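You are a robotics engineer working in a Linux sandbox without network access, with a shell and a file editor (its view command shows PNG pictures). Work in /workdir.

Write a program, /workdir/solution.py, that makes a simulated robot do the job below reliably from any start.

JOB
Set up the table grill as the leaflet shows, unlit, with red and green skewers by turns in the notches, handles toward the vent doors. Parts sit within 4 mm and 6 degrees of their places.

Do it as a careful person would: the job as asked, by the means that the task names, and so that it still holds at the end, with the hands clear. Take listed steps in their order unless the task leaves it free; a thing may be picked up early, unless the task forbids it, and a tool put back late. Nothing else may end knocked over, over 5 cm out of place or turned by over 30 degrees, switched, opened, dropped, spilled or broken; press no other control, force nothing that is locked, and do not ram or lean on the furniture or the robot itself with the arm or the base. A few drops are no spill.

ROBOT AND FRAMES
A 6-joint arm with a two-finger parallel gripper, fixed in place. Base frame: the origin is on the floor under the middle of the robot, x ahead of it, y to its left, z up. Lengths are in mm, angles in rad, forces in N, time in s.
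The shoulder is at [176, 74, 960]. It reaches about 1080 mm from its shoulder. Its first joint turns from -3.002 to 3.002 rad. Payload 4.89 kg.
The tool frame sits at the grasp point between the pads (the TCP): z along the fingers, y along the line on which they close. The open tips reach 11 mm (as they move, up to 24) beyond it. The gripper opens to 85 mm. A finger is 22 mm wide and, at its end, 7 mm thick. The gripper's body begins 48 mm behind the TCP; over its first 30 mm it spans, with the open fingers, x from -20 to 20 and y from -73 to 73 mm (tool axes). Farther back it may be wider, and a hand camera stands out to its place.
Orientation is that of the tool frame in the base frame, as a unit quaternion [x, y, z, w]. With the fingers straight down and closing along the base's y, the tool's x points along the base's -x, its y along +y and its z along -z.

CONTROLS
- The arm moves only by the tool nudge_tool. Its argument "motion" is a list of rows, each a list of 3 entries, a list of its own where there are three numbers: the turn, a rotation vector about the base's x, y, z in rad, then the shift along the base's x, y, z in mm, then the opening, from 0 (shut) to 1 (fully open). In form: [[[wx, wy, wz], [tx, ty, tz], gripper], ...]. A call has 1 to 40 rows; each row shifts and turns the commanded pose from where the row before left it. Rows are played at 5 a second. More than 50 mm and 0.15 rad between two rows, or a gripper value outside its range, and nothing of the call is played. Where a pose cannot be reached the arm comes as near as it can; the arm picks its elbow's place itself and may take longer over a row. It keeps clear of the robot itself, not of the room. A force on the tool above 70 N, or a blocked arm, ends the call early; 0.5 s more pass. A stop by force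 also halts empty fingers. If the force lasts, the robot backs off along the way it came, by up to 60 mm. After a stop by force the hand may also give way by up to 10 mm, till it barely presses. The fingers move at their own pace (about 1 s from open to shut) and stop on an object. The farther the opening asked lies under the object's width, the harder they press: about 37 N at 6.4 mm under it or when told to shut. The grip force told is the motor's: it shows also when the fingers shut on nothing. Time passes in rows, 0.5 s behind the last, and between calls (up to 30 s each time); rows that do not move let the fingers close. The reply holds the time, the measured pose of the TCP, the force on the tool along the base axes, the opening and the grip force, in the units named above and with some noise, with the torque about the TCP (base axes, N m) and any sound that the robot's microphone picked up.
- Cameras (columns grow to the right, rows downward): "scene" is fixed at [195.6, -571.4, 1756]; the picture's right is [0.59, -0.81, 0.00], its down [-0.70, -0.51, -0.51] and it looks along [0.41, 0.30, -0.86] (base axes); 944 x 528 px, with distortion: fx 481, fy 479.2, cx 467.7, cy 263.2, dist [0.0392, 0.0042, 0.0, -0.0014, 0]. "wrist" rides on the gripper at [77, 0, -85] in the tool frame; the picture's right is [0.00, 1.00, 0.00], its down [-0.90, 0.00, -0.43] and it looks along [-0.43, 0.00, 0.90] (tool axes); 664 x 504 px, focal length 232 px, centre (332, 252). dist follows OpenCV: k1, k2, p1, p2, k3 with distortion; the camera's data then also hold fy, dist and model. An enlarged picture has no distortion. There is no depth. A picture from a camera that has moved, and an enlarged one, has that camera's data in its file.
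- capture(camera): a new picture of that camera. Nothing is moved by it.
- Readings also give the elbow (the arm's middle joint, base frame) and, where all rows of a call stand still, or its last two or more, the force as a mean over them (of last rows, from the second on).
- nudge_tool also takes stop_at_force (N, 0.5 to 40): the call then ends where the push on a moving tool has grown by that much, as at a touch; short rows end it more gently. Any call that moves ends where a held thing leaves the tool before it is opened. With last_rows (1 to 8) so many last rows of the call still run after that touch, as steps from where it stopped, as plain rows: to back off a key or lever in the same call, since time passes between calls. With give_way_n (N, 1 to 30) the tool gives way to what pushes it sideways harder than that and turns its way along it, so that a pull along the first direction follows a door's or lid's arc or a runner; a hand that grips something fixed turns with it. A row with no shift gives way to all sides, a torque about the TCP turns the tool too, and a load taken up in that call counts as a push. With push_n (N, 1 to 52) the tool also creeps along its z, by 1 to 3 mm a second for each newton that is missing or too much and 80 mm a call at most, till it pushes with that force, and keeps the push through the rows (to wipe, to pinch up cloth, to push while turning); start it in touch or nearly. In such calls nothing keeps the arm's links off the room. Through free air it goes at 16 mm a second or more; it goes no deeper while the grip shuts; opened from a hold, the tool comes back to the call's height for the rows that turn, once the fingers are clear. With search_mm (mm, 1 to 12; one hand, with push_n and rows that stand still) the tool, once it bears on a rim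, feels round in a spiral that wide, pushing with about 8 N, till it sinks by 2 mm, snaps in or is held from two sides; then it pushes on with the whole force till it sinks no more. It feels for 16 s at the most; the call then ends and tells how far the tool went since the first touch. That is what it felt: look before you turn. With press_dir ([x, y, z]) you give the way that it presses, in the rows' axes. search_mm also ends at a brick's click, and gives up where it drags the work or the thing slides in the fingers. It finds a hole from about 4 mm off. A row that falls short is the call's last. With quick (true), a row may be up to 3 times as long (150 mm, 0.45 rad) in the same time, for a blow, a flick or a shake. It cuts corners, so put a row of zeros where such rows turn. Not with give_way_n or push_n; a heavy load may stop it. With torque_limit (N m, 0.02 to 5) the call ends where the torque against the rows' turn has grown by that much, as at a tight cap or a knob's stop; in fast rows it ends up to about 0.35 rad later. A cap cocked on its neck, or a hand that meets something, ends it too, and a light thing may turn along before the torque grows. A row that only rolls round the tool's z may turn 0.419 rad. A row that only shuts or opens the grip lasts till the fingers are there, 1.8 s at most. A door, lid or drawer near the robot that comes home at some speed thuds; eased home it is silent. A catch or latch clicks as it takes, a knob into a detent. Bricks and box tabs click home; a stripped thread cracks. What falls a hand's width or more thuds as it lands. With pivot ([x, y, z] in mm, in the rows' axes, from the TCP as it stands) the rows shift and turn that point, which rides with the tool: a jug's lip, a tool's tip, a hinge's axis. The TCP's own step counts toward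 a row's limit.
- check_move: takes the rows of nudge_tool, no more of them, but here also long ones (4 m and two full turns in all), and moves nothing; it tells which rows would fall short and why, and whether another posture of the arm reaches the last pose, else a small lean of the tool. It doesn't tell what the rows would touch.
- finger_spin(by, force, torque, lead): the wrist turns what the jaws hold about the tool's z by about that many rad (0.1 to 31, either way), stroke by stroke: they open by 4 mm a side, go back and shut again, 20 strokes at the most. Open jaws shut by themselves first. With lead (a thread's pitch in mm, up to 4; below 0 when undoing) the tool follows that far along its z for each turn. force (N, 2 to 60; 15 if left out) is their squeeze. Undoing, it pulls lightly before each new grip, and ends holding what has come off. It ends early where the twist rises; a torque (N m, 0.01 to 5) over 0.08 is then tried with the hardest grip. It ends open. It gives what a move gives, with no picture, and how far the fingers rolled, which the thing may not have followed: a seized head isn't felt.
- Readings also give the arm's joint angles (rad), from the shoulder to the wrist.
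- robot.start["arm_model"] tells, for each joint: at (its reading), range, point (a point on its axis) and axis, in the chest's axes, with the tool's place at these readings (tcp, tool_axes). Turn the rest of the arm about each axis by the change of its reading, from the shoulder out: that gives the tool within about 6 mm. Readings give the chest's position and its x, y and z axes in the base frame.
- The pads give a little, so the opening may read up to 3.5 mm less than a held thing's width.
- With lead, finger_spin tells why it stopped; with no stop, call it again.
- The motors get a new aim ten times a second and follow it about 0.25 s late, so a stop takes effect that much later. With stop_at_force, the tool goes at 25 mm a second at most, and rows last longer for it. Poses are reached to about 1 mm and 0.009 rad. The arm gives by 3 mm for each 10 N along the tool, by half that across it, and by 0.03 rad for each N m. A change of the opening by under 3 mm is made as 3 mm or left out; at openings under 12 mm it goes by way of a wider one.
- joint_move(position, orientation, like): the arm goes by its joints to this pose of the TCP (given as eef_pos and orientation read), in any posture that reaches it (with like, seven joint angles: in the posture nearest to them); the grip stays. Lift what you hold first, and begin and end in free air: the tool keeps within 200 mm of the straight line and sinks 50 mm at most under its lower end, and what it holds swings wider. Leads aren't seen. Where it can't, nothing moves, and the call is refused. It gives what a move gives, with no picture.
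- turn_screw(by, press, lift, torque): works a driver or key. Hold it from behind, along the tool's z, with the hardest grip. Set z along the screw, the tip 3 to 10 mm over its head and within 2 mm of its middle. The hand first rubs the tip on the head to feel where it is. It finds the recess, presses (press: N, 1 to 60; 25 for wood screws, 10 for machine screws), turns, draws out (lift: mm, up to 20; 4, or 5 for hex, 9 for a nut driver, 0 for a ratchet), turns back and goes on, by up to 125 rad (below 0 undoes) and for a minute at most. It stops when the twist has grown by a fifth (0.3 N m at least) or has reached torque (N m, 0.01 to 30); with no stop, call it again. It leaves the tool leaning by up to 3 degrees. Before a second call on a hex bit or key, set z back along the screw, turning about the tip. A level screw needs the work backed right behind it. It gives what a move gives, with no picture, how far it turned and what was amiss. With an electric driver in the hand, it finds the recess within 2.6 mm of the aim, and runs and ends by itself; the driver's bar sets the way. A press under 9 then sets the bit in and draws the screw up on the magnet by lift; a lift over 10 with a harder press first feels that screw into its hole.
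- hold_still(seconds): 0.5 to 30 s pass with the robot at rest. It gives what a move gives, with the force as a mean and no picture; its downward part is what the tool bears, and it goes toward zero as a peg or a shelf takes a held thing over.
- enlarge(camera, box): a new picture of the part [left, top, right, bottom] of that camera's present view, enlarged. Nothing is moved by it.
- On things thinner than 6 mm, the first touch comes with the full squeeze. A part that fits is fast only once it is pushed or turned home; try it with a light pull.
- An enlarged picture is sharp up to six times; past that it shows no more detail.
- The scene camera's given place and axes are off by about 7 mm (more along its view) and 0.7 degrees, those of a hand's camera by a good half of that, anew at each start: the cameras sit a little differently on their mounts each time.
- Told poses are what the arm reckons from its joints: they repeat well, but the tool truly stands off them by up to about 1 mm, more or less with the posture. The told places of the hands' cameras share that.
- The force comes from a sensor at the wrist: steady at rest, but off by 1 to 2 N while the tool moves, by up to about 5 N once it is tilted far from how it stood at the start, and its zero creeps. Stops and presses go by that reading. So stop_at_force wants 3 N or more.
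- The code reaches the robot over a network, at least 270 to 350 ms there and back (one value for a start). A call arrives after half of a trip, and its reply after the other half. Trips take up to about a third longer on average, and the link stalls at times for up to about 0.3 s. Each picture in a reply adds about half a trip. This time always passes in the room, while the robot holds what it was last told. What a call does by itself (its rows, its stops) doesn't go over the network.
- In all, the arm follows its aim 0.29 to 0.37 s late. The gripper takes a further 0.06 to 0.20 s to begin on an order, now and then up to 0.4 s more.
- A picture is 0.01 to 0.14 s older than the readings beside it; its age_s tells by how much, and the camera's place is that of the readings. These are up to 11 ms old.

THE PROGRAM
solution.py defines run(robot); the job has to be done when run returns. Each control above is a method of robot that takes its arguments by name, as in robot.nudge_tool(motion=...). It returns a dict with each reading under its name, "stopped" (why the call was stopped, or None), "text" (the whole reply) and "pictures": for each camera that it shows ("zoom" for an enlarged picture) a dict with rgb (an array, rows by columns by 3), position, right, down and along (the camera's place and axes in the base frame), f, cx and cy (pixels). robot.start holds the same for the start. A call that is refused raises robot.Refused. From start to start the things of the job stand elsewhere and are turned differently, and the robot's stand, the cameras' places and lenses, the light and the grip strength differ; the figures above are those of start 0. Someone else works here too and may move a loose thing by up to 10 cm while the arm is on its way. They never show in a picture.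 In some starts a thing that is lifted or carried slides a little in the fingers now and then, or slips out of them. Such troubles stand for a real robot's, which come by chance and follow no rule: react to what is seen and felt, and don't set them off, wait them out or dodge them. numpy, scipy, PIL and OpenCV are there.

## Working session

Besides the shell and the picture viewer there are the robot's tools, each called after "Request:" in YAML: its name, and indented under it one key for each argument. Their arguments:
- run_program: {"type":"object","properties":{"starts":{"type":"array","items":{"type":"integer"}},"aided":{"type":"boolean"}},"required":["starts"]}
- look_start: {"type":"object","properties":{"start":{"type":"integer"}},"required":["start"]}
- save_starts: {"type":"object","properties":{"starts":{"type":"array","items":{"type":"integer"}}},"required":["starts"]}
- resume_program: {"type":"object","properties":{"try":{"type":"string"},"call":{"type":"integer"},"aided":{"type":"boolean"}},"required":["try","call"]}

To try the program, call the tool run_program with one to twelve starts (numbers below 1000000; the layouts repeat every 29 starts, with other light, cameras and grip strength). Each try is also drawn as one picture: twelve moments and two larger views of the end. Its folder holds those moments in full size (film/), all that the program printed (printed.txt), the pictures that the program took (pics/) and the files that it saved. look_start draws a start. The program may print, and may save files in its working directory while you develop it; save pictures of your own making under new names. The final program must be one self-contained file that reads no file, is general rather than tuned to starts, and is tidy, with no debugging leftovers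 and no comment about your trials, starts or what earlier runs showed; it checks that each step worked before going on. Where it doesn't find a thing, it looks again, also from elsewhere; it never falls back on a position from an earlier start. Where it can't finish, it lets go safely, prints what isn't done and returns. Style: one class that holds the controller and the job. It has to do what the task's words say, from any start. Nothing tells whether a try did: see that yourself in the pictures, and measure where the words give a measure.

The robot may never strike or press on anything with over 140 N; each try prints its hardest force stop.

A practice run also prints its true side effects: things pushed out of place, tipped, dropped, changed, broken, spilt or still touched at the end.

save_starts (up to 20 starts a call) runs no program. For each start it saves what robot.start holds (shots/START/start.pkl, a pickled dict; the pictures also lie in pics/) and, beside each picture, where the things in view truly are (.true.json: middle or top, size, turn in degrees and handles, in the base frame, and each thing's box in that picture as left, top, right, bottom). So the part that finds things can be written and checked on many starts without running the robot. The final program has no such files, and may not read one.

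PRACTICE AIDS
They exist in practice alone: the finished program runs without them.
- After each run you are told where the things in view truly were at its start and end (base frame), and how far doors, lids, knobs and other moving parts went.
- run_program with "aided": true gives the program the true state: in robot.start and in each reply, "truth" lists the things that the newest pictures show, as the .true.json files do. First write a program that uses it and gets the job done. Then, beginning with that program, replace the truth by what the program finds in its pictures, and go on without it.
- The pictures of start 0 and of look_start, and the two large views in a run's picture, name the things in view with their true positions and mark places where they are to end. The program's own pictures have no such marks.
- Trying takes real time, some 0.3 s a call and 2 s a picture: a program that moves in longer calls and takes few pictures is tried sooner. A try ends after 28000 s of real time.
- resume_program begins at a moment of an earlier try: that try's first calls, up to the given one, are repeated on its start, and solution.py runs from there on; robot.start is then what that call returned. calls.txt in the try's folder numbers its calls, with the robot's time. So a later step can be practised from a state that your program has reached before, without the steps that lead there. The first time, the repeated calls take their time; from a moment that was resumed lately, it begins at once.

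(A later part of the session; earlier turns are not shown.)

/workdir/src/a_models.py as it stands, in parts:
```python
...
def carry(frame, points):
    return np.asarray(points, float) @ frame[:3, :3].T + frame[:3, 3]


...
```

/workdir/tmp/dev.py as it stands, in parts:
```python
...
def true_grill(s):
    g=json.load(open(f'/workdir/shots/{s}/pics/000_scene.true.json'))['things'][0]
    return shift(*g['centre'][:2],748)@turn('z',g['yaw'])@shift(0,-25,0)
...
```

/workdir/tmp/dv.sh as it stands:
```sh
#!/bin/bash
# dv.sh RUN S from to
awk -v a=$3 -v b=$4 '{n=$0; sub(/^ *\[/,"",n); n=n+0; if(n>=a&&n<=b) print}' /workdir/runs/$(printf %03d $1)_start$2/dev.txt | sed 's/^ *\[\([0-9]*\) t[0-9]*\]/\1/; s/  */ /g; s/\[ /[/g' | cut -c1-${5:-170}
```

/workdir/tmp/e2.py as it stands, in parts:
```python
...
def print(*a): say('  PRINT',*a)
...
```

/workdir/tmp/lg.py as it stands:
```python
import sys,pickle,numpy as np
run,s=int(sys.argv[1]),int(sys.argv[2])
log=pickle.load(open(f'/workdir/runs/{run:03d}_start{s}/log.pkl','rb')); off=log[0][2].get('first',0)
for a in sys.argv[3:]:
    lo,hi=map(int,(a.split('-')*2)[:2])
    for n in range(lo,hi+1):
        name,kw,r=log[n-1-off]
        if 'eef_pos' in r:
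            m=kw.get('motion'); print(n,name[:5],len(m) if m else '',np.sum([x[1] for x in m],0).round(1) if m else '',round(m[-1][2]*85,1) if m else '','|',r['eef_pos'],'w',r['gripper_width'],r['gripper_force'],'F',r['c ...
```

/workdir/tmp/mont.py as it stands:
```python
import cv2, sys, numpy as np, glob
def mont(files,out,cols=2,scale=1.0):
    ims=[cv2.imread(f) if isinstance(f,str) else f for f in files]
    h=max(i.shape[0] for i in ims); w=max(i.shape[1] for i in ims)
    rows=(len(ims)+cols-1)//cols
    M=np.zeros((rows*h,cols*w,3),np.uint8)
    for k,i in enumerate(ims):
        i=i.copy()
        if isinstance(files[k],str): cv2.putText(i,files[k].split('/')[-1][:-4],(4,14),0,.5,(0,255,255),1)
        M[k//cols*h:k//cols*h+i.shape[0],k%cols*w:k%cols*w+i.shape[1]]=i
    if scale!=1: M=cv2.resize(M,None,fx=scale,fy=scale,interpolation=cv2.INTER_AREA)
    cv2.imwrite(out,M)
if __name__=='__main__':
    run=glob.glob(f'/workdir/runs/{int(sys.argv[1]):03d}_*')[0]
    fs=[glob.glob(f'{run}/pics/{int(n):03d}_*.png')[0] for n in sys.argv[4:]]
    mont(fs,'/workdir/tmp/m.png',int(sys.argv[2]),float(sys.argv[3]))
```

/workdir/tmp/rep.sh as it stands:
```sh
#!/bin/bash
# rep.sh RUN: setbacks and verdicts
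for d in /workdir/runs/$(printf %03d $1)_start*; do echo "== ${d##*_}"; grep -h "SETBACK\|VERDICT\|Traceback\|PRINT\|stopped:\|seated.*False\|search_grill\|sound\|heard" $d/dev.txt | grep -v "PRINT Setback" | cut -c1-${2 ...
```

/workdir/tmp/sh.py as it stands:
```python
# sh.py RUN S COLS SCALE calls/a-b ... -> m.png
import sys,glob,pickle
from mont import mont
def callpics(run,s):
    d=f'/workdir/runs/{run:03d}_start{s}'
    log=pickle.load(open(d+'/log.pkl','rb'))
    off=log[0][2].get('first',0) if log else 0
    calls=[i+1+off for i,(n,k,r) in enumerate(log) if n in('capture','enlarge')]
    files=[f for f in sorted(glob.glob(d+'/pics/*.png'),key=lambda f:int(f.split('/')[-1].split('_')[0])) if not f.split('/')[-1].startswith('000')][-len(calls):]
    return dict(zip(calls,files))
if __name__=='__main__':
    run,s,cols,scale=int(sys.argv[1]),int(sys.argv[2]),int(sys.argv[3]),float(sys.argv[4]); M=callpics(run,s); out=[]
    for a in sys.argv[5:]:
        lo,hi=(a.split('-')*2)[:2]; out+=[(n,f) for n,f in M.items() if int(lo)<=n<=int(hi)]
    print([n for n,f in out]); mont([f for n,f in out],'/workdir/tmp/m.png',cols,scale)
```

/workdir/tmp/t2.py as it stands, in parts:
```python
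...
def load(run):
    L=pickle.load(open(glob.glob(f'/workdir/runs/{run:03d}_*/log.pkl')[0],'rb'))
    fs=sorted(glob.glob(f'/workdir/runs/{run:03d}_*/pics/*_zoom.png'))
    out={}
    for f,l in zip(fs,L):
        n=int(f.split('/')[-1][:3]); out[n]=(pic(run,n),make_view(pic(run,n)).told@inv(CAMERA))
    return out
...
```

```bash
cd /workdir && bash tmp/rep.sh 18 260
```

```text
== start11
[154 t334]  seated log 2 False 0.54 [ 0.18  5.32 -0.84 -0.    0.62  0.14]
[158 t346]  seated log 2 False 0.54 [-0.51  4.68 -2.07 -4.3  -1.11 -0.44]
  PRINT The grill is set up.
VERDICT ash 0.8 | fir 0.7 | log 2.4[1.2, 2.0, -0.5] | log 5.5[0.5, 5.4, -0.5] | log 0.7 | log 0.7 | ven 1.0 | ven 1.2 | rai 0.6 | rai 1.2 | gla 1.7 | red 1.2 | gre 1.8 | red ? | gre 1.3 | red 1.4 | gre ?
== start3
[160 t338]  seated log 2 False 0.55 [ 2.58  0.28  2.6   1.7  -1.39 -0.21]
[180 t400]  search_grill [(array([-385.02, -145.77,   -0.86,    1.88,    0.16,   -0.51]), np.float64(0.54)), (array([-294.82, -147.03,   -0.73,    0.69,   -0.07,   -0.45]), np.float64(0.51))]
  PRINT The grill is set up.
VERDICT ash 0.8 | fir 1.7 | log 1.2 | log 0.9 | log 1.9 | log 1.5 | ven 1.8 | ven 0.9 | rai 1.5 | rai 1.7 | gla 0.5 | red 2.4[1.1, -1.8, 1.0] | gre 1.5 | red ? | gre 1.6 | red 1.1 | gre ?
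== start30
[165 t357]  seated log 2 False 0.69 [ 2.43  2.98 -0.38  0.54 -0.   -1.31]
[165 t357]  seated log 2 False 0.57 [ 0.1   4.73  0.05  0.06 -0.21 -0.38]
[169 t369]  seated log 2 False 0.72 [ 2.14  3.02 -0.7   0.07  0.14 -1.19]
[173 t381]  seated log 2 False 0.58 [-0.87  4.66 -2.49 -3.37 -2.1  -1.25]
[189 t432]  search_grill [(array([-294.63, -144.51,   -0.97,    1.24,   -0.54,   -0.09]), np.float64(0.56))]
[382 t804]    SETBACK the glaze pot doesn't go in
  PRINT The grill is set up.
VERDICT ash 1.7 | fir 0.6 | log 3.3[1.7, 2.7, -0.5] | log 4.7[-0.3, 4.7, -0.5] | log 1.4 | log 0.9 | ven 0.6 | ven 0.6 t4 | rai 0.3 | rai 0.4 | gla 0.5 | red 1.0 | gre 1.0 | red ? | gre 1.0 | red 1.4 | gre ?
== start5
    [87] stopped: stopped in row 2: the held thing left the tool; the commanded pose is now the measured one [-0.3, 0.1, 0.3] [-0.03, -0.05, -0.01]
[299 t648]    SETBACK the fingers didn't get the rail
  PRINT The grill is set up.
VERDICT ash 0.4 | fir 0.9 | log 2.4[-2.1, 1.0, -0.5] | log 2.1 | log 0.5 | log 1.4 | ven 1.1 t4 | ven 1.1 t4 | rai 0.3 | rai ? | gla 1.5 | red 2.6[1.6, -0.6, 2.0] | gre 1.3 | red ? | gre 1.0 | red 1.3 | gre ?
== start8
[198 t437]    SETBACK the fingers didn't get the vent door
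[199 t443]    SETBACK the arm didn't get there (None)
[204 t453]    SETBACK the vent door isn't where it was
[220 t506]  search_grill []
[226 t524]  search_grill []
[261 t630]  search_grill []
[267 t647]  search_grill []
[325 t781]  search_grill []
[331 t799]  search_grill []
[331 t799]    SETBACK found no vent door
[347 t854]  search_grill []
[353 t872]  search_grill [(array([143.47,  33.57,  56.85,  -9.28,  -9.41,  89.82]), np.float64(0.6))]
[357 t889]    SETBACK the vent door isn't where it was
[371 t937]    SETBACK the vent door isn't where it was
[387 t990]  search_grill []
[393 t1008]  search_grill [(array([144.31,  33.92,  56.92,  -9.51, -10.26,  89.9 ]), np.float64(0.53))]
[397 t1024]    SETBACK the vent door isn't where it was
[411 t1071]    SETBACK found no way to take the vent door
[415 t1084]    SETBACK found no way to take the vent door
[419 t1097]    SETBACK the vent door isn't where it was
[435 t1150]  search_grill []
[441 t1167]  search_grill []
[441 t1167]    SETBACK found no vent door
  PRINT Not done: vent door, rail, rail, glaze pot, red skewer, green skewer, red skewer, green skewer, red skewer, green skewer
VERDICT ash 0.4 | fir 1.2 | log 1.5 | log 1.0 | log 1.1 | log 1.6 | ven 0.9 | ven ? | rai ? | rai ? | gla ? | red ? | gre ? | red ? | gre ? | red ? | gre ?
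== start9
    [108] stopped: stopped in row 2: the held thing left the tool; the commanded pose is now the measured one [0.2, -0.1, 0.6] [0.0, 0.03, -0.01]
[177 t370]  seated log 1 False 0.51 [ 3.46  0.13  0.01  0.02 -0.01 -0.31]
[200 t436]    SETBACK the fingers didn't get the vent door
[201 t442]    SETBACK the arm didn't get there (None)
[372 t793]    SETBACK the glaze pot has moved
[376 t802]    SETBACK the glaze pot isn't where it was
[557 t1160]  seated red skewer 3 False 0.66 [ 1.23 -2.51  1.91 -0.16  0.68 -0.55]
  PRINT The grill is set up.
VERDICT ash 0.9 | fir 1.0 | log 3.1[-0.9, 2.9, -0.5] | log 1.6 | log 0.7 | log 0.6 | ven 0.9 | ven 0.6 | rai 0.6 | rai 0.8 | gla 1.7 | red 1.9 | gre 1.1 | red ? | gre 1.7 | red 1.0 | gre ?
```

```bash
cd /workdir && bash tmp/dv.sh 18 11 60 160 200; python3 tmp/lg.py 18 11 118-146 | cut -c1-170
```

```text
61 lower True 65.4 went [-0.1 0.3 -63.8] F [1.0, -0.8, -2.2] thing [-0.16 0.08 50.07 -0.03 -0.54 -179.84]
66 seated fire grate 1 True 0.65 [-0.25 -0.23 -0.05 -0.02 -0.01 0.1 ]
66 INSTALL log [-58. 20.3]
66 plan c5.2 w31 lean 0/0 roll -0.4/-1.6 in 7.0 out 2.0@32 lift 6 at [200.05 -135.2 13.4 ]
68 approach 0.78 [-0.16 -0.25 -0.67 0.04 -0.12 0.02]
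73 picked width 30.8 cmd 0.0 N 30.1
75 regard 0.61 slide [0.22 -0.35 0.82 -0.27 -0.12 -0.06]
76 grill 0.79 [-0.76 0.24 -0.04 -0.04]
80 lower True 59.9 went [0.9 -0.6 -55.9] F [-1.3, 0.4, 0.9] thing [-58.01 20.18 70.51 0.05 -0.02 0.11]
87 seated log 1 True 0.52 [1.19 -0.17 -0.02 -0.02 0.01 0.03]
87 INSTALL log [58. 20.3]
87 plan c5.2 w31 lean 0/0 roll -0.5/1.4 in 7.0 out 2.0@32 lift 6 at [263.97 -135.22 13.4 ]
89 approach 0.78 [-0.24 -0.33 -0.65 0.05 -0.14 0.07]
94 picked width 30.8 cmd 0.0 N 30.2
96 regard 0.72 slide [-0.1 -0.4 -0.2 -0.26 0.57 -0.06]
97 grill 0.89 [0.07 -0.69 0.15 0.01]
100 lower True 60.3 went [-0.2 -0.1 -54.8] F [-1.6, 0.1, 1.3] thing [58.15 19.94 72.11 -0.31 -0.5 179.89]
107 seated log 1 True 0.55 [-0.31 0.11 -0.03 0.01 -0.02 -0.37]
107 INSTALL log [-58. -20.3]
107 plan c5.3 w31 lean 0/0 roll -0.6/-1.6 in 7.0 out 2.0@32 lift 6 at [327.98 -135.26 13.4 ]
109 approach 0.78 [-0.61 -0.39 -0.64 0.04 -0.16 0.05]
114 picked width 30.8 cmd 0.0 N 29.6
116 regard 0.7 slide [-0.11 -0.39 -0.39 -0.18 0.61 -0.16]
117 grill 0.89 [-0.57 0.09 -0.01 0.08]
121 lower True 60.0 went [-0.1 0.4 -54.1] F [0.8, -1.2, 1.1] thing [-59.08 -19.97 72.34 -0.13 0.11 0.1 ]
128 seated log 1 True 0.49 [-0.39 -0.05 -0.02 0. -0.01 -0.28]
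128 INSTALL log [58. -20.3]
128 plan c5.2 w31 lean 0/0 roll -0.7/1.4 in 7.0 out 2.0@32 lift 6 at [391.95 -135.11 13.4 ]
130 approach 0.78 [-0.56 -0.4 -0.69 0. -0.17 0.09]
135 picked width 30.8 cmd 0.0 N 29.5
137 regard 0.63 slide [-0.02 -0.95 -0.44 -2.37 -0.32 -0.15]
138 grill 0.87 [-0.04 -0.55 0.19 -0.02]
143 lower True 60.1 went [1. -0.1 -57.2] F [0.1, -0.7, 0.2] thing [58.79 -21.07 69.58 0.31 -0.49 -179.86]
150 seated log 1 True 0.47 [0.4 0.36 -0.02 0.01 -0.01 0.19]
154 seated log 2 True 0.6 [2.08 1.69 0.62 -0.15 -0.66 0.35]
154 seated log 2 False 0.54 [0.18 5.32 -0.84 -0. 0.62 0.14]
154 seated log 2 True 0.58 [-0.01 0.07 -0.08 0.64 -0.25 -0.33]
154 seated log 2 True 0.54 [0.2 0.28 -0.6 0.12 0.64 0.15]
154 INSTALL log [58. 20.3]
158 locate [57.42 24.7 66.68 -5.21 -1.74 -0.71] 0.55
158 seated log 2 False 0.54 [-0.51 4.68 -2.07 -4.3 -1.11 -0.44]
158 INSTALL vent door [-60. -80.2]
118 nudge 2 [ 0.4  0.7 -7.9] 0.0 | [631.1, -363.6, 896.4] w 30.8 29.5 F [-0.8, -0.5, 0.9] [0.07, -0.11, 0.0] 
119 nudge 2 [-0.2 -0.2 -2.9] 0.0 | [630.4, -364.7, 893.4] w 30.8 30.1 F [-0.2, 0.5, -0.1] [-0.09, -0.03, -0.01] 
120 nudge 2 [0.5 0.9 0.1] 0.0 | [631.2, -363.5, 893.5] w 30.8 29.9 F [-0.3, 0.2, 0.4] [-0.03, -0.03, -0.01] 
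121 nudge 18 [  0.   0. -60.] 0.0 | [631.5, -363.7, 839.4] w 30.8 29.9 F [0.8, -1.2, 1.1] [0.08, 0.0, 0.0] stopped in row 17: the force on the tool changed by as much 
122 nudge 2 [0. 0. 0.] 32.2 | [631.2, -363.5, 839.9] w 32.1 0.2 F [1.6, -2.2, 2.3] [0.18, 0.01, -0.01] 
123 nudge 2 [0. 0. 0.] 28.0 | [631.1, -363.4, 839.9] w 28.4 1.1 F [-0.4, -0.8, 1.7] [0.11, -0.03, -0.01] 
124 nudge 2 [0. 0. 0.] 32.2 | [631.3, -363.6, 840.2] w 32.4 0.1 F [-0.2, -1.1, 0.9] [0.11, -0.05, -0.01] 
125 nudge 4 [ 0.  0. 18.] 32.2 | [630.9, -363.4, 857.7] w 32.4 0.1 F [-0.6, -0.5, -0.4] [0.08, -0.1, -0.01] 
126 nudge 4 [ 0.  0. 45.] 32.2 | [631.1, -363.2, 902.5] w 32.4 0.1 F [0.1, 0.0, -0.4] [0.0, 0.02, 0.0] 
127 nudge 2 [0. 0. 0.] 85.0 | [631.0, -363.2, 902.3] w 85.3 0.0 F [0.3, 0.2, -0.4] [-0.03, 0.04, -0.01] 
129 nudge 20 [-399.1 -238.6  -56.5] 85.0 | [231.8, -602.4, 845.8] w 85.3 0.0 F [0.2, -0.6, 0.0] [0.09, 0.03, -0.01] 
131 nudge 2 [0. 0. 0.] 45.0 | [231.9, -602.3, 845.8] w 45.1 0.1 F [0.2, -0.7, -0.1] [0.1, 0.02, 0.0] 
132 nudge 3 [  0.8   0.3 -23.6] 45.0 | [232.6, -602.1, 822.2] w 45.1 0.1 F [-0.2, -1.0, 0.4] [0.14, -0.02, 0.01] 
133 nudge 9 [  0.   0. -42.] 45.0 | [232.7, -601.8, 780.3] w 45.1 0.1 F [-0.2, -0.1, 0.1] [0.01, -0.02, 0.01] 
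134 nudge 2 [0. 0. 0.] 0.0 | [232.7, -601.8, 780.6] w 30.8 29.9 F [-0.6, 0.2, 0.1] [-0.02, -0.05, 0.0] 
135 nudge 4 [ 0.  0. 25.] 0.0 | [232.7, -601.7, 804.8] w 30.8 29.5 F [-1.0, -0.7, -0.7] [0.09, -0.15, -0.02] 
136 nudge 19 [316.4 155.3 100.1] 0.0 | [548.7, -447.0, 905.3] w 30.8 30.1 F [-0.7, -0.5, -0.2] [0.07, -0.09, -0.02] 
139 nudge 2 [ 1.2  0.1 -8.9] 0.0 | [549.9, -446.9, 895.9] w 30.8 29.8 F [0.1, -0.7, -0.1] [0.08, 0.03, -0.01] 
140 nudge 2 [-0.1 -0.2 -2.3] 0.0 | [549.9, -447.0, 894.1] w 30.8 30.2 F [-0.3, -0.5, 0.3] [0.08, -0.03, -0.01] 
141 nudge 2 [-0.1 -0.1 -0.5] 0.0 | [549.9, -447.1, 893.8] w 30.8 30.0 F [-0.3, -0.3, -0.4] [0.04, -0.04, -0.02] 
142 nudge 2 [-0.1  0.  -0.2] 0.0 | [550.0, -447.0, 893.7] w 30.8 29.7 F [0.1, -0.3, -0.4] [0.04, 0.03, -0.01] 
143 nudge 18 [  0.    0.  -60.1] 0.0 | [549.2, -447.6, 836.5] w 30.8 29.9 F [0.1, -0.7, 0.2] [0.06, -0.02, -0.02] stopped in row 18: the force on the tool changed by as m
144 nudge 2 [0. 0. 0.] 32.2 | [549.2, -447.7, 836.9] w 32.4 0.0 F [0.7, -0.6, 0.8] [0.07, 0.1, -0.01] 
145 nudge 2 [0. 0. 0.] 28.0 | [549.2, -447.6, 837.1] w 30.8 17.0 F [-0.8, -0.4, 2.8] [0.06, -0.07, -0.02] 
146 nudge 2 [0. 0. 0.] 32.2 | [549.7, -447.4, 837.0] w 32.4 0.1 F [-0.9, -1.0, 1.2] [0.13, -0.08, 0.0] 
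```

```bash
cd /workdir/tmp && ls ../shots | tr '\n' ' '; cat > t23.py <<'E'
exec(open('dev.py').read())
for s in range(19):
    G=true_grill(s); T=json.load(open(f'/workdir/shots/{s}/pics/000_scene.true.json'))['things']
    g=T[0]
    print(s,'grill',g['centre'][:2],g['yaw'],' | '.join(f"{carry(inv(G),t['centre']).round().tolist()} t{t['tilt']} y{(t['yaw']-g['yaw'])%360:.0f}" for t in T if t['name']=='vent door'))
print([t for t in T if t['name']=='vent door'][0])
E
OMP_NUM_THREADS=1 python3 t23.py; cd ..; bash tmp/dv.sh 18 8 150 225 200;  bash tmp/dv.sh 18 9 180 250 200
```

```text
0 1 10 11 12 13 14 15 16 17 18 2 3 4 5 6 7 8 9 0 grill [721.0, -339.0] -135.0 [-426.0, -181.0, -1.0] t73 y334 | [-344.0, -126.0, 5.0] t61 y0
1 grill [750.0, 120.0] -90.0 [-449.0, -167.0, 2.0] t52 y66 | [-295.0, -155.0, 27.0] t1 y0
2 grill [615.0, -374.0] -135.0 [-450.0, -169.0, -2.0] t65 y195 | [-295.0, -155.0, 27.0] t1 y0
3 grill [580.0, -339.0] -135.0 [-385.0, -156.0, 27.0] t1 y0 | [-295.0, -155.0, 27.0] t1 y0
4 grill [719.0, -209.0] -134.0 [-398.0, -185.0, -1.0] t73 y6 | [-264.0, -191.0, -1.0] t73 y308
5 grill [585.0, -339.0] -136.0 [-359.0, -167.0, 13.0] t92 y54 | [-280.0, -191.0, -1.0] t73 y43
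6 grill [758.0, 125.0] -92.0 [-432.0, -142.0, 9.0] t103 y256 | [-250.0, -160.0, 5.0] t62 y269
7 grill [483.0, 654.0] -45.0 [-317.0, -167.0, 12.0] t89 y265 | [-188.0, -112.0, 5.0] t62 y302
8 grill [410.0, 650.0] -45.0 [-471.0, -140.0, -3.0] t62 y72 | [-367.0, -195.0, 3.0] t58 y118
9 grill [721.0, -410.0] -135.0 [-451.0, -172.0, 2.0] t52 y42 | [-327.0, -174.0, 5.0] t62 y121
10 grill [544.0, -304.0] -135.0 [-437.0, -123.0, 5.0] t86 y292 | [-296.0, -155.0, 27.0] t1 y0
11 grill [622.0, -436.0] -135.0 [-395.0, -189.0, -1.0] t73 y33 | [-337.0, -133.0, 13.0] t91 y101
12 grill [579.0, -410.0] -135.0 [-482.0, -82.0, -3.0] t62 y297 | [-284.0, -189.0, -1.0] t73 y61
13 grill [706.0, 224.0] -89.0 [-385.0, -155.0, 27.0] t1 y0 | [-303.0, -180.0, -1.0] t73 y0
14 grill [583.0, -414.0] -134.0 [-447.0, -184.0, -3.0] t62 y59 | [-295.0, -154.0, 27.0] t1 y0
15 grill [593.0, -341.0] -135.0 [-385.0, -156.0, 27.0] t1 y0 | [-325.0, -181.0, -1.0] t73 y4
16 grill [687.0, -374.0] -134.0 [-432.0, -187.0, 2.0] t52 y176 | [-296.0, -154.0, 27.0] t1 y0
17 grill [675.0, -398.0] -138.0 [-363.0, -196.0, 2.0] t52 y135 | [-275.0, -169.0, 7.0] t64 y250
18 grill [694.0, -512.0] -137.0 [-429.0, -158.0, 12.0] t92 y329 | [-355.0, -188.0, -1.0] t73 y69
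{'name': 'vent door', 'centre': [883.0, -85.0, 760.0], 'size': [56.0, 23.0, 54.0], 'yaw': -168.0, 'tilt': 92, 'foot_top_z': [746.0, 775.0], 'box': [317, 170, 345, 188]}
152 lower True 60.0 went [-0. 0.4 -55.4] F [0.8, 1.4, 0.3] thing [-59.02 -20.68 71.14 0.05 0.15 0. ]
159 seated log 1 True 0.49 [-0.32 -0.67 -0.02 0.01 0.02 0.2 ]
159 INSTALL log [58. -20.3]
159 plan c5.2 w31 lean 0/0 roll -0.6/-1.5 in 7.0 out 2.0@32 lift 6 at [391.65 -134.75 13.4 ]
161 approach 0.77 [-0.61 0.5 -0.62 0.05 -0.11 -0.02]
166 picked width 30.8 cmd 0.0 N 26.2
168 regard 0.55 slide [0.05 -0.57 0.67 -1.81 -1.16 0.1 ]
169 grill 0.87 [-0.26 -0.39 0.13 0.15]
172 lower True 60.1 went [-0.1 -0.3 -54.9] F [0.6, 1.0, 0.0] thing [57.79 -20.54 71.83 -0.13 0.12 0.13]
179 seated log 1 True 0.53 [0.49 -1.07 -0.04 0.01 -0.01 -0.04]
183 seated log 2 True 0.61 [2.22 0.46 0.51 -0.13 0.02 0.14]
183 seated log 2 True 0.57 [0.59 0.28 -0.17 -0.05 1. -0.02]
183 seated log 2 True 0.61 [2.12 -0.54 1.19 0.73 0.67 0.15]
183 seated log 2 True 0.54 [1.01 -1.06 0.43 0.3 1.19 -0.08]
183 INSTALL vent door [-60. -80.2]
187 locate [-391.75 -208.58 -3.37 44.18 52.13 111.06] 0.82
191 locate [-497.41 -131.99 -6.32 53.14 38.08 64.74] 0.81
191 plan c3.6 w56 lean 42/65 roll -1.6/0.0 in 2.8 out 5.0@66 lift 0 at [-391.75 -208.58 -3.37]
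193 approach 0.59 [1.27 -2.53 0.82 -1.86 -1.36 -0.24]
198 SETBACK the fingers didn't get the vent door
198 INSTALL vent door [-60. -80.2]
199 locate [-390.62 -206.25 -4.77 44.18 49.45 110.67] 0.82
199 SETBACK the arm didn't get there (None)
199 INSTALL vent door [-60. -80.2]
204 locate [-360.24 -178.34 -4.73 9.11 -2.78 -166.01] 0.33
204 SETBACK the vent door isn't where it was
204 INSTALL vent door [-60. -80.2]
214 stock rail:0.84 rail:0.83 vent :0.82 green:0.75 green:0.75 red s:0.73 red s:0.73 red s:0.72 green:0.72 glaze:0.58
220 search_grill []
181 locate [59.19 -19.9 67.43 0.59 0.07 -0.28] 0.62
181 seated log 2 True 0.63 [1.06 0.38 -0.92 0.45 -0.11 -0.27]
185 seated log 2 True 0.54 [1.66 2.13 1.57 0.5 -0.35 0.25]
185 seated log 2 True 0.5 [-0.93 0.14 1.62 -0.3 0.72 1.83]
185 seated log 2 True 0.59 [1.99 0.33 2. 0.92 -0.6 0.22]
185 seated log 2 True 0.47 [1.23 0.16 -0.09 0.62 0.25 -0.32]
185 INSTALL vent door [-60. -80.2]
189 locate [-351.94 -188.09 0.88 37.06 62.59 107.82] 0.8
193 locate [-470.11 -149.55 -7.01 48.99 18.22 39.25] 0.8
193 plan c19.0 w56 lean 29/28 roll -1.4/0.0 in 1.6 out 5.0@66 lift 0 at [-351.94 -188.09 0.88]
195 approach 0.85 [-0.44 -0.03 -0.55 -0.25 -0.1 0.27]
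200 SETBACK the fingers didn't get the vent door
200 INSTALL vent door [-60. -80.2]
201 locate [-352.12 -188.7 0.58 37.18 62.24 108.1 ] 0.8
201 SETBACK the arm didn't get there (None)
201 INSTALL vent door [-60. -80.2]
206 locate [-311.6 -196.53 -1.39 32.94 -52.87 -145.88] 0.38
206 plan c3.6 w56 lean 23/57 roll 0.2/-0.3 in 5.3 out 5.0@66 lift 0 at [-311.6 -196.53 -1.39]
208 approach 0.33 [0.93 -1.26 -0.8 -0.31 -1.34 -1.14]
214 picked width 54.1 cmd 0.0 N 36.7
216 regard 0.44 slide [-4.7 0.43 3.24 0.06 4.38 -0.43]
218 lower True 25 went [0.8 -0. -23.7] F [3.6, -3.3, 0.8] thing [240.44 -93.42 2.28 0.26 49.32 -173.04]
222 INSTALL vent door [-60. -80.2]
226 locate [214.09 -126.62 1.85 -70.29 67.22 -68.81] 0.81
226 plan c2.0 w16 lean 61/29 roll 0.5/0.2 in 6.4 out 5.0@26 lift 0 at [214.09 -126.62 1.85]
228 approach 0.83 [0.16 0.38 0.69 0.09 -0.08 0.39]
233 picked width 16.1 cmd 0.0 N 37.6
235 regard 0.79 slide [-0.33 0.03 -0.74 -0.2 0.71 0.02]
236 grill 0.75 [-0.09 -0.09 0.4 0.08]
238 regard 0.76 slide [0.86 -0.02 -0.46 0.05 -0.85 -0.13]
239 grill 0.76 [0.15 -0.37 0.6 0.02]
241 regard 0.78 slide [-0.38 -0.02 0.02 0. 0.54 -0.09]
242 grill 0.76 [0.09 -0.22 0.49 0.04]
249 lower True 42.4 went [-0.4 -0.3 -39.1] F [1.2, -1.3, 0.6] thing [-60.76 -80.31 27.43 1.43 0.06 0.14]
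```

```bash
cd /workdir && python3 tmp/lg.py 18 8 192-201 | cut -c1-170; python3 tmp/lg.py 18 9 196-202 | cut -c1-170; cd tmp; python3 sh.py 18 8 4 0.5 185-204
```

```text
192 nudge 15 [  44.4 -118.6   11. ] 85.0 | [7.1, 744.4, 842.9] w 85.1 0.1 F [1.2, 0.8, 0.0] [-0.02, 0.19, 0.12] 
194 nudge 2 [0. 0. 0.] 62.0 | [7.1, 744.4, 843.0] w 62.4 0.0 F [1.1, 0.7, 0.1] [0.0, 0.18, 0.11] 
195 nudge 3 [  1.5   0.4 -23.1] 62.0 | [8.9, 744.6, 819.3] w 62.4 0.0 F [1.3, 0.9, -0.2] [0.01, 0.22, 0.14] 
196 nudge 9 [  0.    0.  -41.4] 62.0 | [8.3, 744.0, 779.8] w 62.7 1.6 F [-0.6, -1.1, 4.0] [-0.19, 0.22, 0.12] 
197 nudge 2 [0. 0. 0.] 0.0 | [8.2, 744.8, 784.7] w 23.5 22.7 F [-2.5, -1.1, 13.7] [-0.15, 0.69, 0.14] 
198 nudge 2 [0. 0. 0.] 62.0 | [7.9, 744.7, 788.5] w 61.9 0.0 F [1.3, 0.7, -0.9] [0.05, 0.28, 0.12] 
199 nudge 28 [-13.9   5.7  50.8] 62.0 | [-4.2, 751.8, 829.0] w 61.9 0.0 F [0.1, 0.3, -0.7] [-0.06, 0.03, -0.01] 
200 nudge 10 [-3.   0.4 10.3] 62.0 | [-6.8, 752.1, 839.4] w 61.9 0.0 F [-0.2, 0.4, -0.6] [-0.05, -0.02, -0.01] 
201 nudge 2 [0. 0. 0.] 85.0 | [-6.8, 752.1, 839.4] w 85.1 0.0 F [-0.4, 0.7, -0.6] [-0.1, -0.05, -0.02] 
196 nudge 2 [0. 0. 0.] 62.0 | [810.5, -37.8, 850.4] w 62.3 0.1 F [1.1, -0.8, 0.3] [0.18, 0.13, -0.05] 
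197 nudge 3 [ -0.2   0.8 -23.8] 62.0 | [810.2, -36.9, 826.1] w 62.3 0.2 F [1.1, -0.6, 0.2] [0.11, 0.13, -0.04] 
198 nudge 9 [  0.    0.  -41.5] 62.0 | [810.1, -36.9, 784.9] w 62.3 0.0 F [1.5, -0.5, 0.3] [0.11, 0.18, -0.06] 
199 nudge 2 [0. 0. 0.] 0.0 | [809.3, -36.2, 792.8] w 19.1 31.9 F [-5.8, -0.8, 19.0] [0.3, 0.95, -0.12] 
200 nudge 2 [0. 0. 0.] 62.0 | [808.4, -35.2, 796.1] w 62.1 0.1 F [1.2, -1.1, 0.3] [0.19, 0.15, -0.06] 
201 nudge 26 [-0.3  1.1 44.8] 62.0 | [810.4, -35.1, 829.2] w 62.1 0.2 F [0.3, 0.0, 0.1] [0.02, 0.05, -0.01] 
202 nudge 10 [-0.3  2.  11.7] 62.0 | [809.5, -33.3, 841.2] w 62.1 0.2 F [-0.2, 0.1, 0.1] [0.01, -0.02, -0.01] 
[185, 187, 189, 191, 193, 202, 204]
```

View /workdir/tmp/m.png

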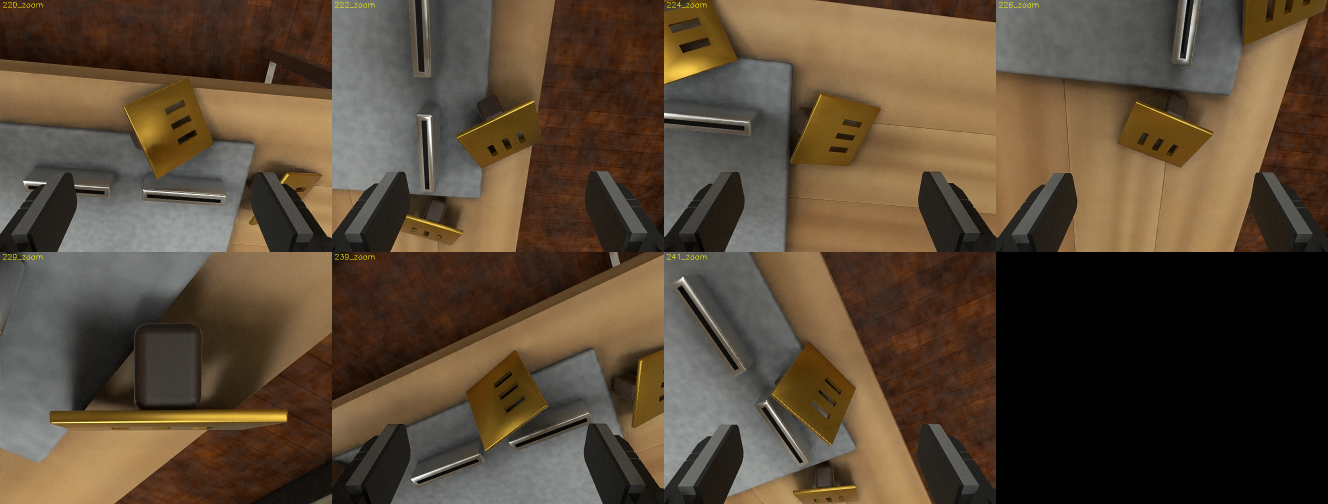

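```bash
cd /workdir && cat > tmp/slips.py <<'E'
import glob,pickle,numpy as np,sys
for d in sorted(glob.glob('/workdir/runs/0*_start*')):
    try: log=pickle.load(open(d+'/log.pkl','rb'))
    except Exception: continue
    if int(d.split('/')[-1][:3])<int(sys.argv[1]): continue
    prev=None
    for i,(n,k,r) in enumerate(log):
        if 'left the tool' in (r.get('stopped') or ''):
            zs=[q['eef_pos'][2] for _,_,q in log[max(0,i-4):i+1] if 'eef_pos' in q]
            print(d.split('/')[-1],i+1,r['stopped'][:18],len(k['motion']),'w',prev['gripper_width'],zs)
        if 'eef_pos' in r: prev=r
E
python3 tmp/slips.py 0
```

```text
Traceback (most recent call last):
  File "/workdir/tmp/slips.py", line 7, in <module>
    for i,(n,k,r) in enumerate(log):
          ^^^^^^^
ValueError: too many values to unpack (expected 3)
```

```bash
cd /workdir && sed -i 's/for i,(n,k,r) in enumerate(log):/log=[x for x in log if len(x)==3]\n    for i,(n,k,r) in enumerate(log):/' tmp/slips.py && python3 tmp/slips.py 0; grep -h "regard" runs/01[678]*/dev.txt | awk '{gsub(/[\[\]]/," "); if ($6*$6+$8*$8>16 || $10*$10>25) print}' | head -30
```

```text
009_start16 253 stopped in row 4:  4 w 45.6 [861.4, 838.4, 797.1, 797.5, 833.9]
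009_start16 294 stopped in row 2:  17 w 8.4 [821.2, 779.1, 779.1, 803.1, 845.4]
009_start16 400 stopped in row 1:  2 w 15.1 [843.0, 820.6, 778.0, 778.2]
015_start18 71 stopped in row 4:  4 w 12.0 [848.1, 823.5, 782.3, 782.4, 807.8]
017_start18 29 stopped in row 4:  4 w 12.0 [842.5, 820.1, 778.3, 778.6, 802.0]
017_start18 265 stopped in row 4:  4 w 16.0 [845.9, 822.0, 781.3, 781.2, 805.9]
018_start5 87 stopped in row 2:  2 w 32.4 [896.1, 893.0, 837.5, 838.2, 838.0]
018_start9 108 stopped in row 2:  2 w 32.9 [896.8, 896.8, 839.9, 840.4, 840.2]
 238 t528   regard 0.68 slide   -3.35  -0.01  -1.47  -0.16 -16.77   0.2   grill 0.0  0. 0. 0. 0. 
 73 t177   regard 0.68 slide   0.23 -0.09  6.4   0.03 -0.19  0.19  grill 0.74  0.07 0.04 0.06 0.01 
 178 t420   regard 0.62 slide   -0.36  -0.08  -0.51  -0.07 -10.73   0.04  grill 0.0   0.  0.  0. -0. 
 161 t385   regard 0.64 slide   -3.15   0.05  -0.01  -0.11 -12.34   0.26  grill 0.0   0.  0.  0. -0. 
 233 t524   regard 0.56 slide   2.21 -0.44 -3.39 -0.48 -5.06  0.22  grill 0.0   0.  0.  0. -0. 
 186 t415   regard 0.72 slide   -2.39  -0.16  -2.36  -0.21 -13.89   0.18  grill 0.0  0. 0. 0. 0. 
 205 t464   regard 0.66 slide   2.47 -0.16 -0.59 -0.38  8.21  0.31  grill 0.0  0. 0. 0. 0. 
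 68 t192   regard 0.83 slide   0.52 -0.01  5.34  0.06 -1.32  0.04  grill 0.77  0.17 0.27 0.11 0.02 
 206 t499   regard 0.72 slide   -1.23   0.2    1.48   0.05 -10.48   0.07  grill 0.0   0.  0.  0. -0. 
 151 t380   regard 0.68 slide   -0.85  -0.    -3.52   0.01 -12.58   0.    grill 0.0  -0.  0.  0. -0. 
 193 t478   regard 0.68 slide   -1.76  -0.15  -2.35  -0.56 -13.14   0.81  grill 0.0  -0.  0.  0. -0. 
 186 t421   regard 0.71 slide   -0.9   -0.24  -3.3   -0.15 -13.66   0.08  grill 0.0  -0.  0.  0. -0. 
 241 t537   regard 0.66 slide  -0.56  0.12  5.22 -0.74  8.6   0.97  grill 0.0  -0.  0.  0. -0. 
 234 t533   regard 0.69 slide   -2.08  -0.22  -3.5   -0.39 -14.51   0.33 
 179 t391   regard 0.7 slide   -2.16   0.05  -0.66  -0.14 -12.56   0.25 
 238 t524   regard 0.66 slide   -1.24  -0.11  -2.51  -0.04 -13.39  -0.01 
 239 t568   regard 0.71 slide   0.84 -0.1   4.16 -0.14 -2.02  0.1  
 216 t477   regard 0.44 slide  -4.7   0.43  3.24  0.06  4.38 -0.43 
```

```bash
cd /workdir && bash tmp/dv.sh 18 30 322 415 150; grep -h -A12 "INSTALL glaze" runs/018_start{3,11}/dev.txt | grep "lower\|plan\|regard" | sed 's/  */ /g' | cut -c1-150
```

```text
322 grill 0.66 [0.01 0.33 0.06 -0.13]
329 lower True 24.5 went [0.3 -0. -6.9] F [-0.3, -0.7, -0.2] thing [0.61 108.12 81.37 0.29 0.05 -120.26]
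331 regard 0.68 slide [0.03 0.02 0.02 -0.03 0.04 0. ]
332 grill 0.53 [0.12 -0.34 0.48 0. ]
334 regard 0.7 slide [-0.12 -0.02 0.12 -0.03 -0.08 -0. ]
335 grill 0.66 [0.24 0.47 -0.15 -0.02]
342 lower True 25.7 went [0.1 0.5 -8.9] F [0.6, 0.0, -1.4] thing [-0.2 107.92 80.33 -0.01 -0.04 -120.15]
344 regard 0.69 slide [0.12 -0. -0.13 0.07 0.08 0.01]
345 grill 0.53 [0.43 -0.4 0.54 0.03]
347 regard 0.69 slide [0.03 0. -0.08 -0.02 -0.09 -0. ]
348 grill 0.63 [0.19 0.16 0.2 -0.16]
355 lower True 24.7 went [-0.2 -0.1 -6.6] F [-0.5, 1.2, 0.1] thing [0.98 108.47 81.98 -0.08 0. -120.04]
357 regard 0.69 slide [-0.12 0.01 0.15 0.03 -0.04 -0. ]
358 grill 0.54 [0.51 -0.14 0.64 -0.02]
360 regard 0.69 slide [0.09 -0.01 -0.08 -0.02 0.14 -0. ]
361 grill 0.62 [-0.23 -0.08 0.18 -0.19]
368 lower True 25.4 went [-0.3 -0.1 -8.4] F [0.2, 0.1, -1.7] thing [0.99 107.27 80.83 -0.07 -0.29 -120.15]
370 regard 0.69 slide [-0.03 0.01 0.04 0.03 -0.08 -0. ]
371 grill 0.54 [0.2 -0.22 0.65 -0.06]
373 regard 0.7 slide [-0.06 -0.01 0.04 0.01 -0.06 -0. ]
374 grill 0.64 [-0.21 0.13 0.1 -0.21]
381 lower True 24.7 went [-0.5 0.3 -7.5] F [0.2, -0.4, -1.4] thing [-0.57 107.22 81. 0.37 -0.19 -120.15]
382 SETBACK the glaze pot doesn't go in
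382 INSTALL glaze pot [0. 107.4]
384 regard 0.59 slide [0.02 -0.01 -0.12 0.08 -0.09 0. ]
386 lower False 25 went [-0.1 -0.1 -25.6] F [0.4, 0.0, -0.9] thing [-202.27 -183.55 0.32 0.01 -0.03 -89.43]
394 locate [-202.43 -183.13 -0. 0. 0. -87.75] 0.75
394 plan c1.8 w46 lean 0/0 roll -0.2/-0.0 in 7.0 out 5.0@56 lift 0 at [-202.43 -183.13 -0. ]
396 approach 0.71 [0.46 0.04 0.58 0.11 -0.22 -1.23]
401 picked width 45.2 cmd 0.0 N 33.4
403 regard 0.69 slide [-0.13 -0.03 0.73 -0.16 -0.16 -0.02]
404 grill 0.64 [-0.03 0.23 0.31 -0.12]
406 regard 0.69 slide [-0.1 0.01 0.08 -0.05 -0.09 0. ]
407 grill 0.66 [0.08 0.38 0.31 -0.04]
414 lower False 24.9 went [-0.4 -0.1 -22.9] F [-0.3, 0.5, 2.5] thing [0.05 107.58 66.02 -0.13 0.27 -119.9 ]
[284 t602] plan c1.8 w46 lean 0/0 roll 0.3/-0.0 in 7.0 out 5.0@56 lift 0 at [-205.23 -140.46 -0. ]
[293 t626] regard 0.69 slide [ 0.42 -0.1 1.41 -0.2 -0.32 -0.04]
[296 t629] regard 0.68 slide [-0.11 -0.02 0.11 0.05 -0.05 0. ]
[304 t642] lower True 24.9 went [ 0.1 0.4 -22.3] F [0.5, -0.8, 1.0] thing [ -0.41 106.87 65.99 0.01 0.22 -59.42]
[313 t660] plan c2.0 w9 lean 0/0 roll -0.4/0.2 in 5.6 out 5.0@19 lift 0 at [223.7 58.78 10. ]
[315 t698] plan c1.8 w46 lean 0/0 roll 0.1/-0.1 in 7.0 out 5.0@56 lift 0 at [-188.14 -131.51 -0. ]
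[324 t722] regard 0.68 slide [ 0.06 -0.45 0.83 -0.47 -0.44 -0.02]
[327 t724] regard 0.69 slide [ 0. -0.06 -0.01 0.07 -0.03 0. ]
[335 t738] lower False 24.4 went [ 0.1 -0.2 -22.4] F [0.6, -1.5, 2.6] thing [ -0.01 108.06 65.69 -0.29 -0.06 -60.25]
[340 t744] plan c2.0 w9 lean 0/0 roll -0.4/0.1 in 5.6 out 5.0@19 lift 0 at [223.03 58.31 10. ]
```

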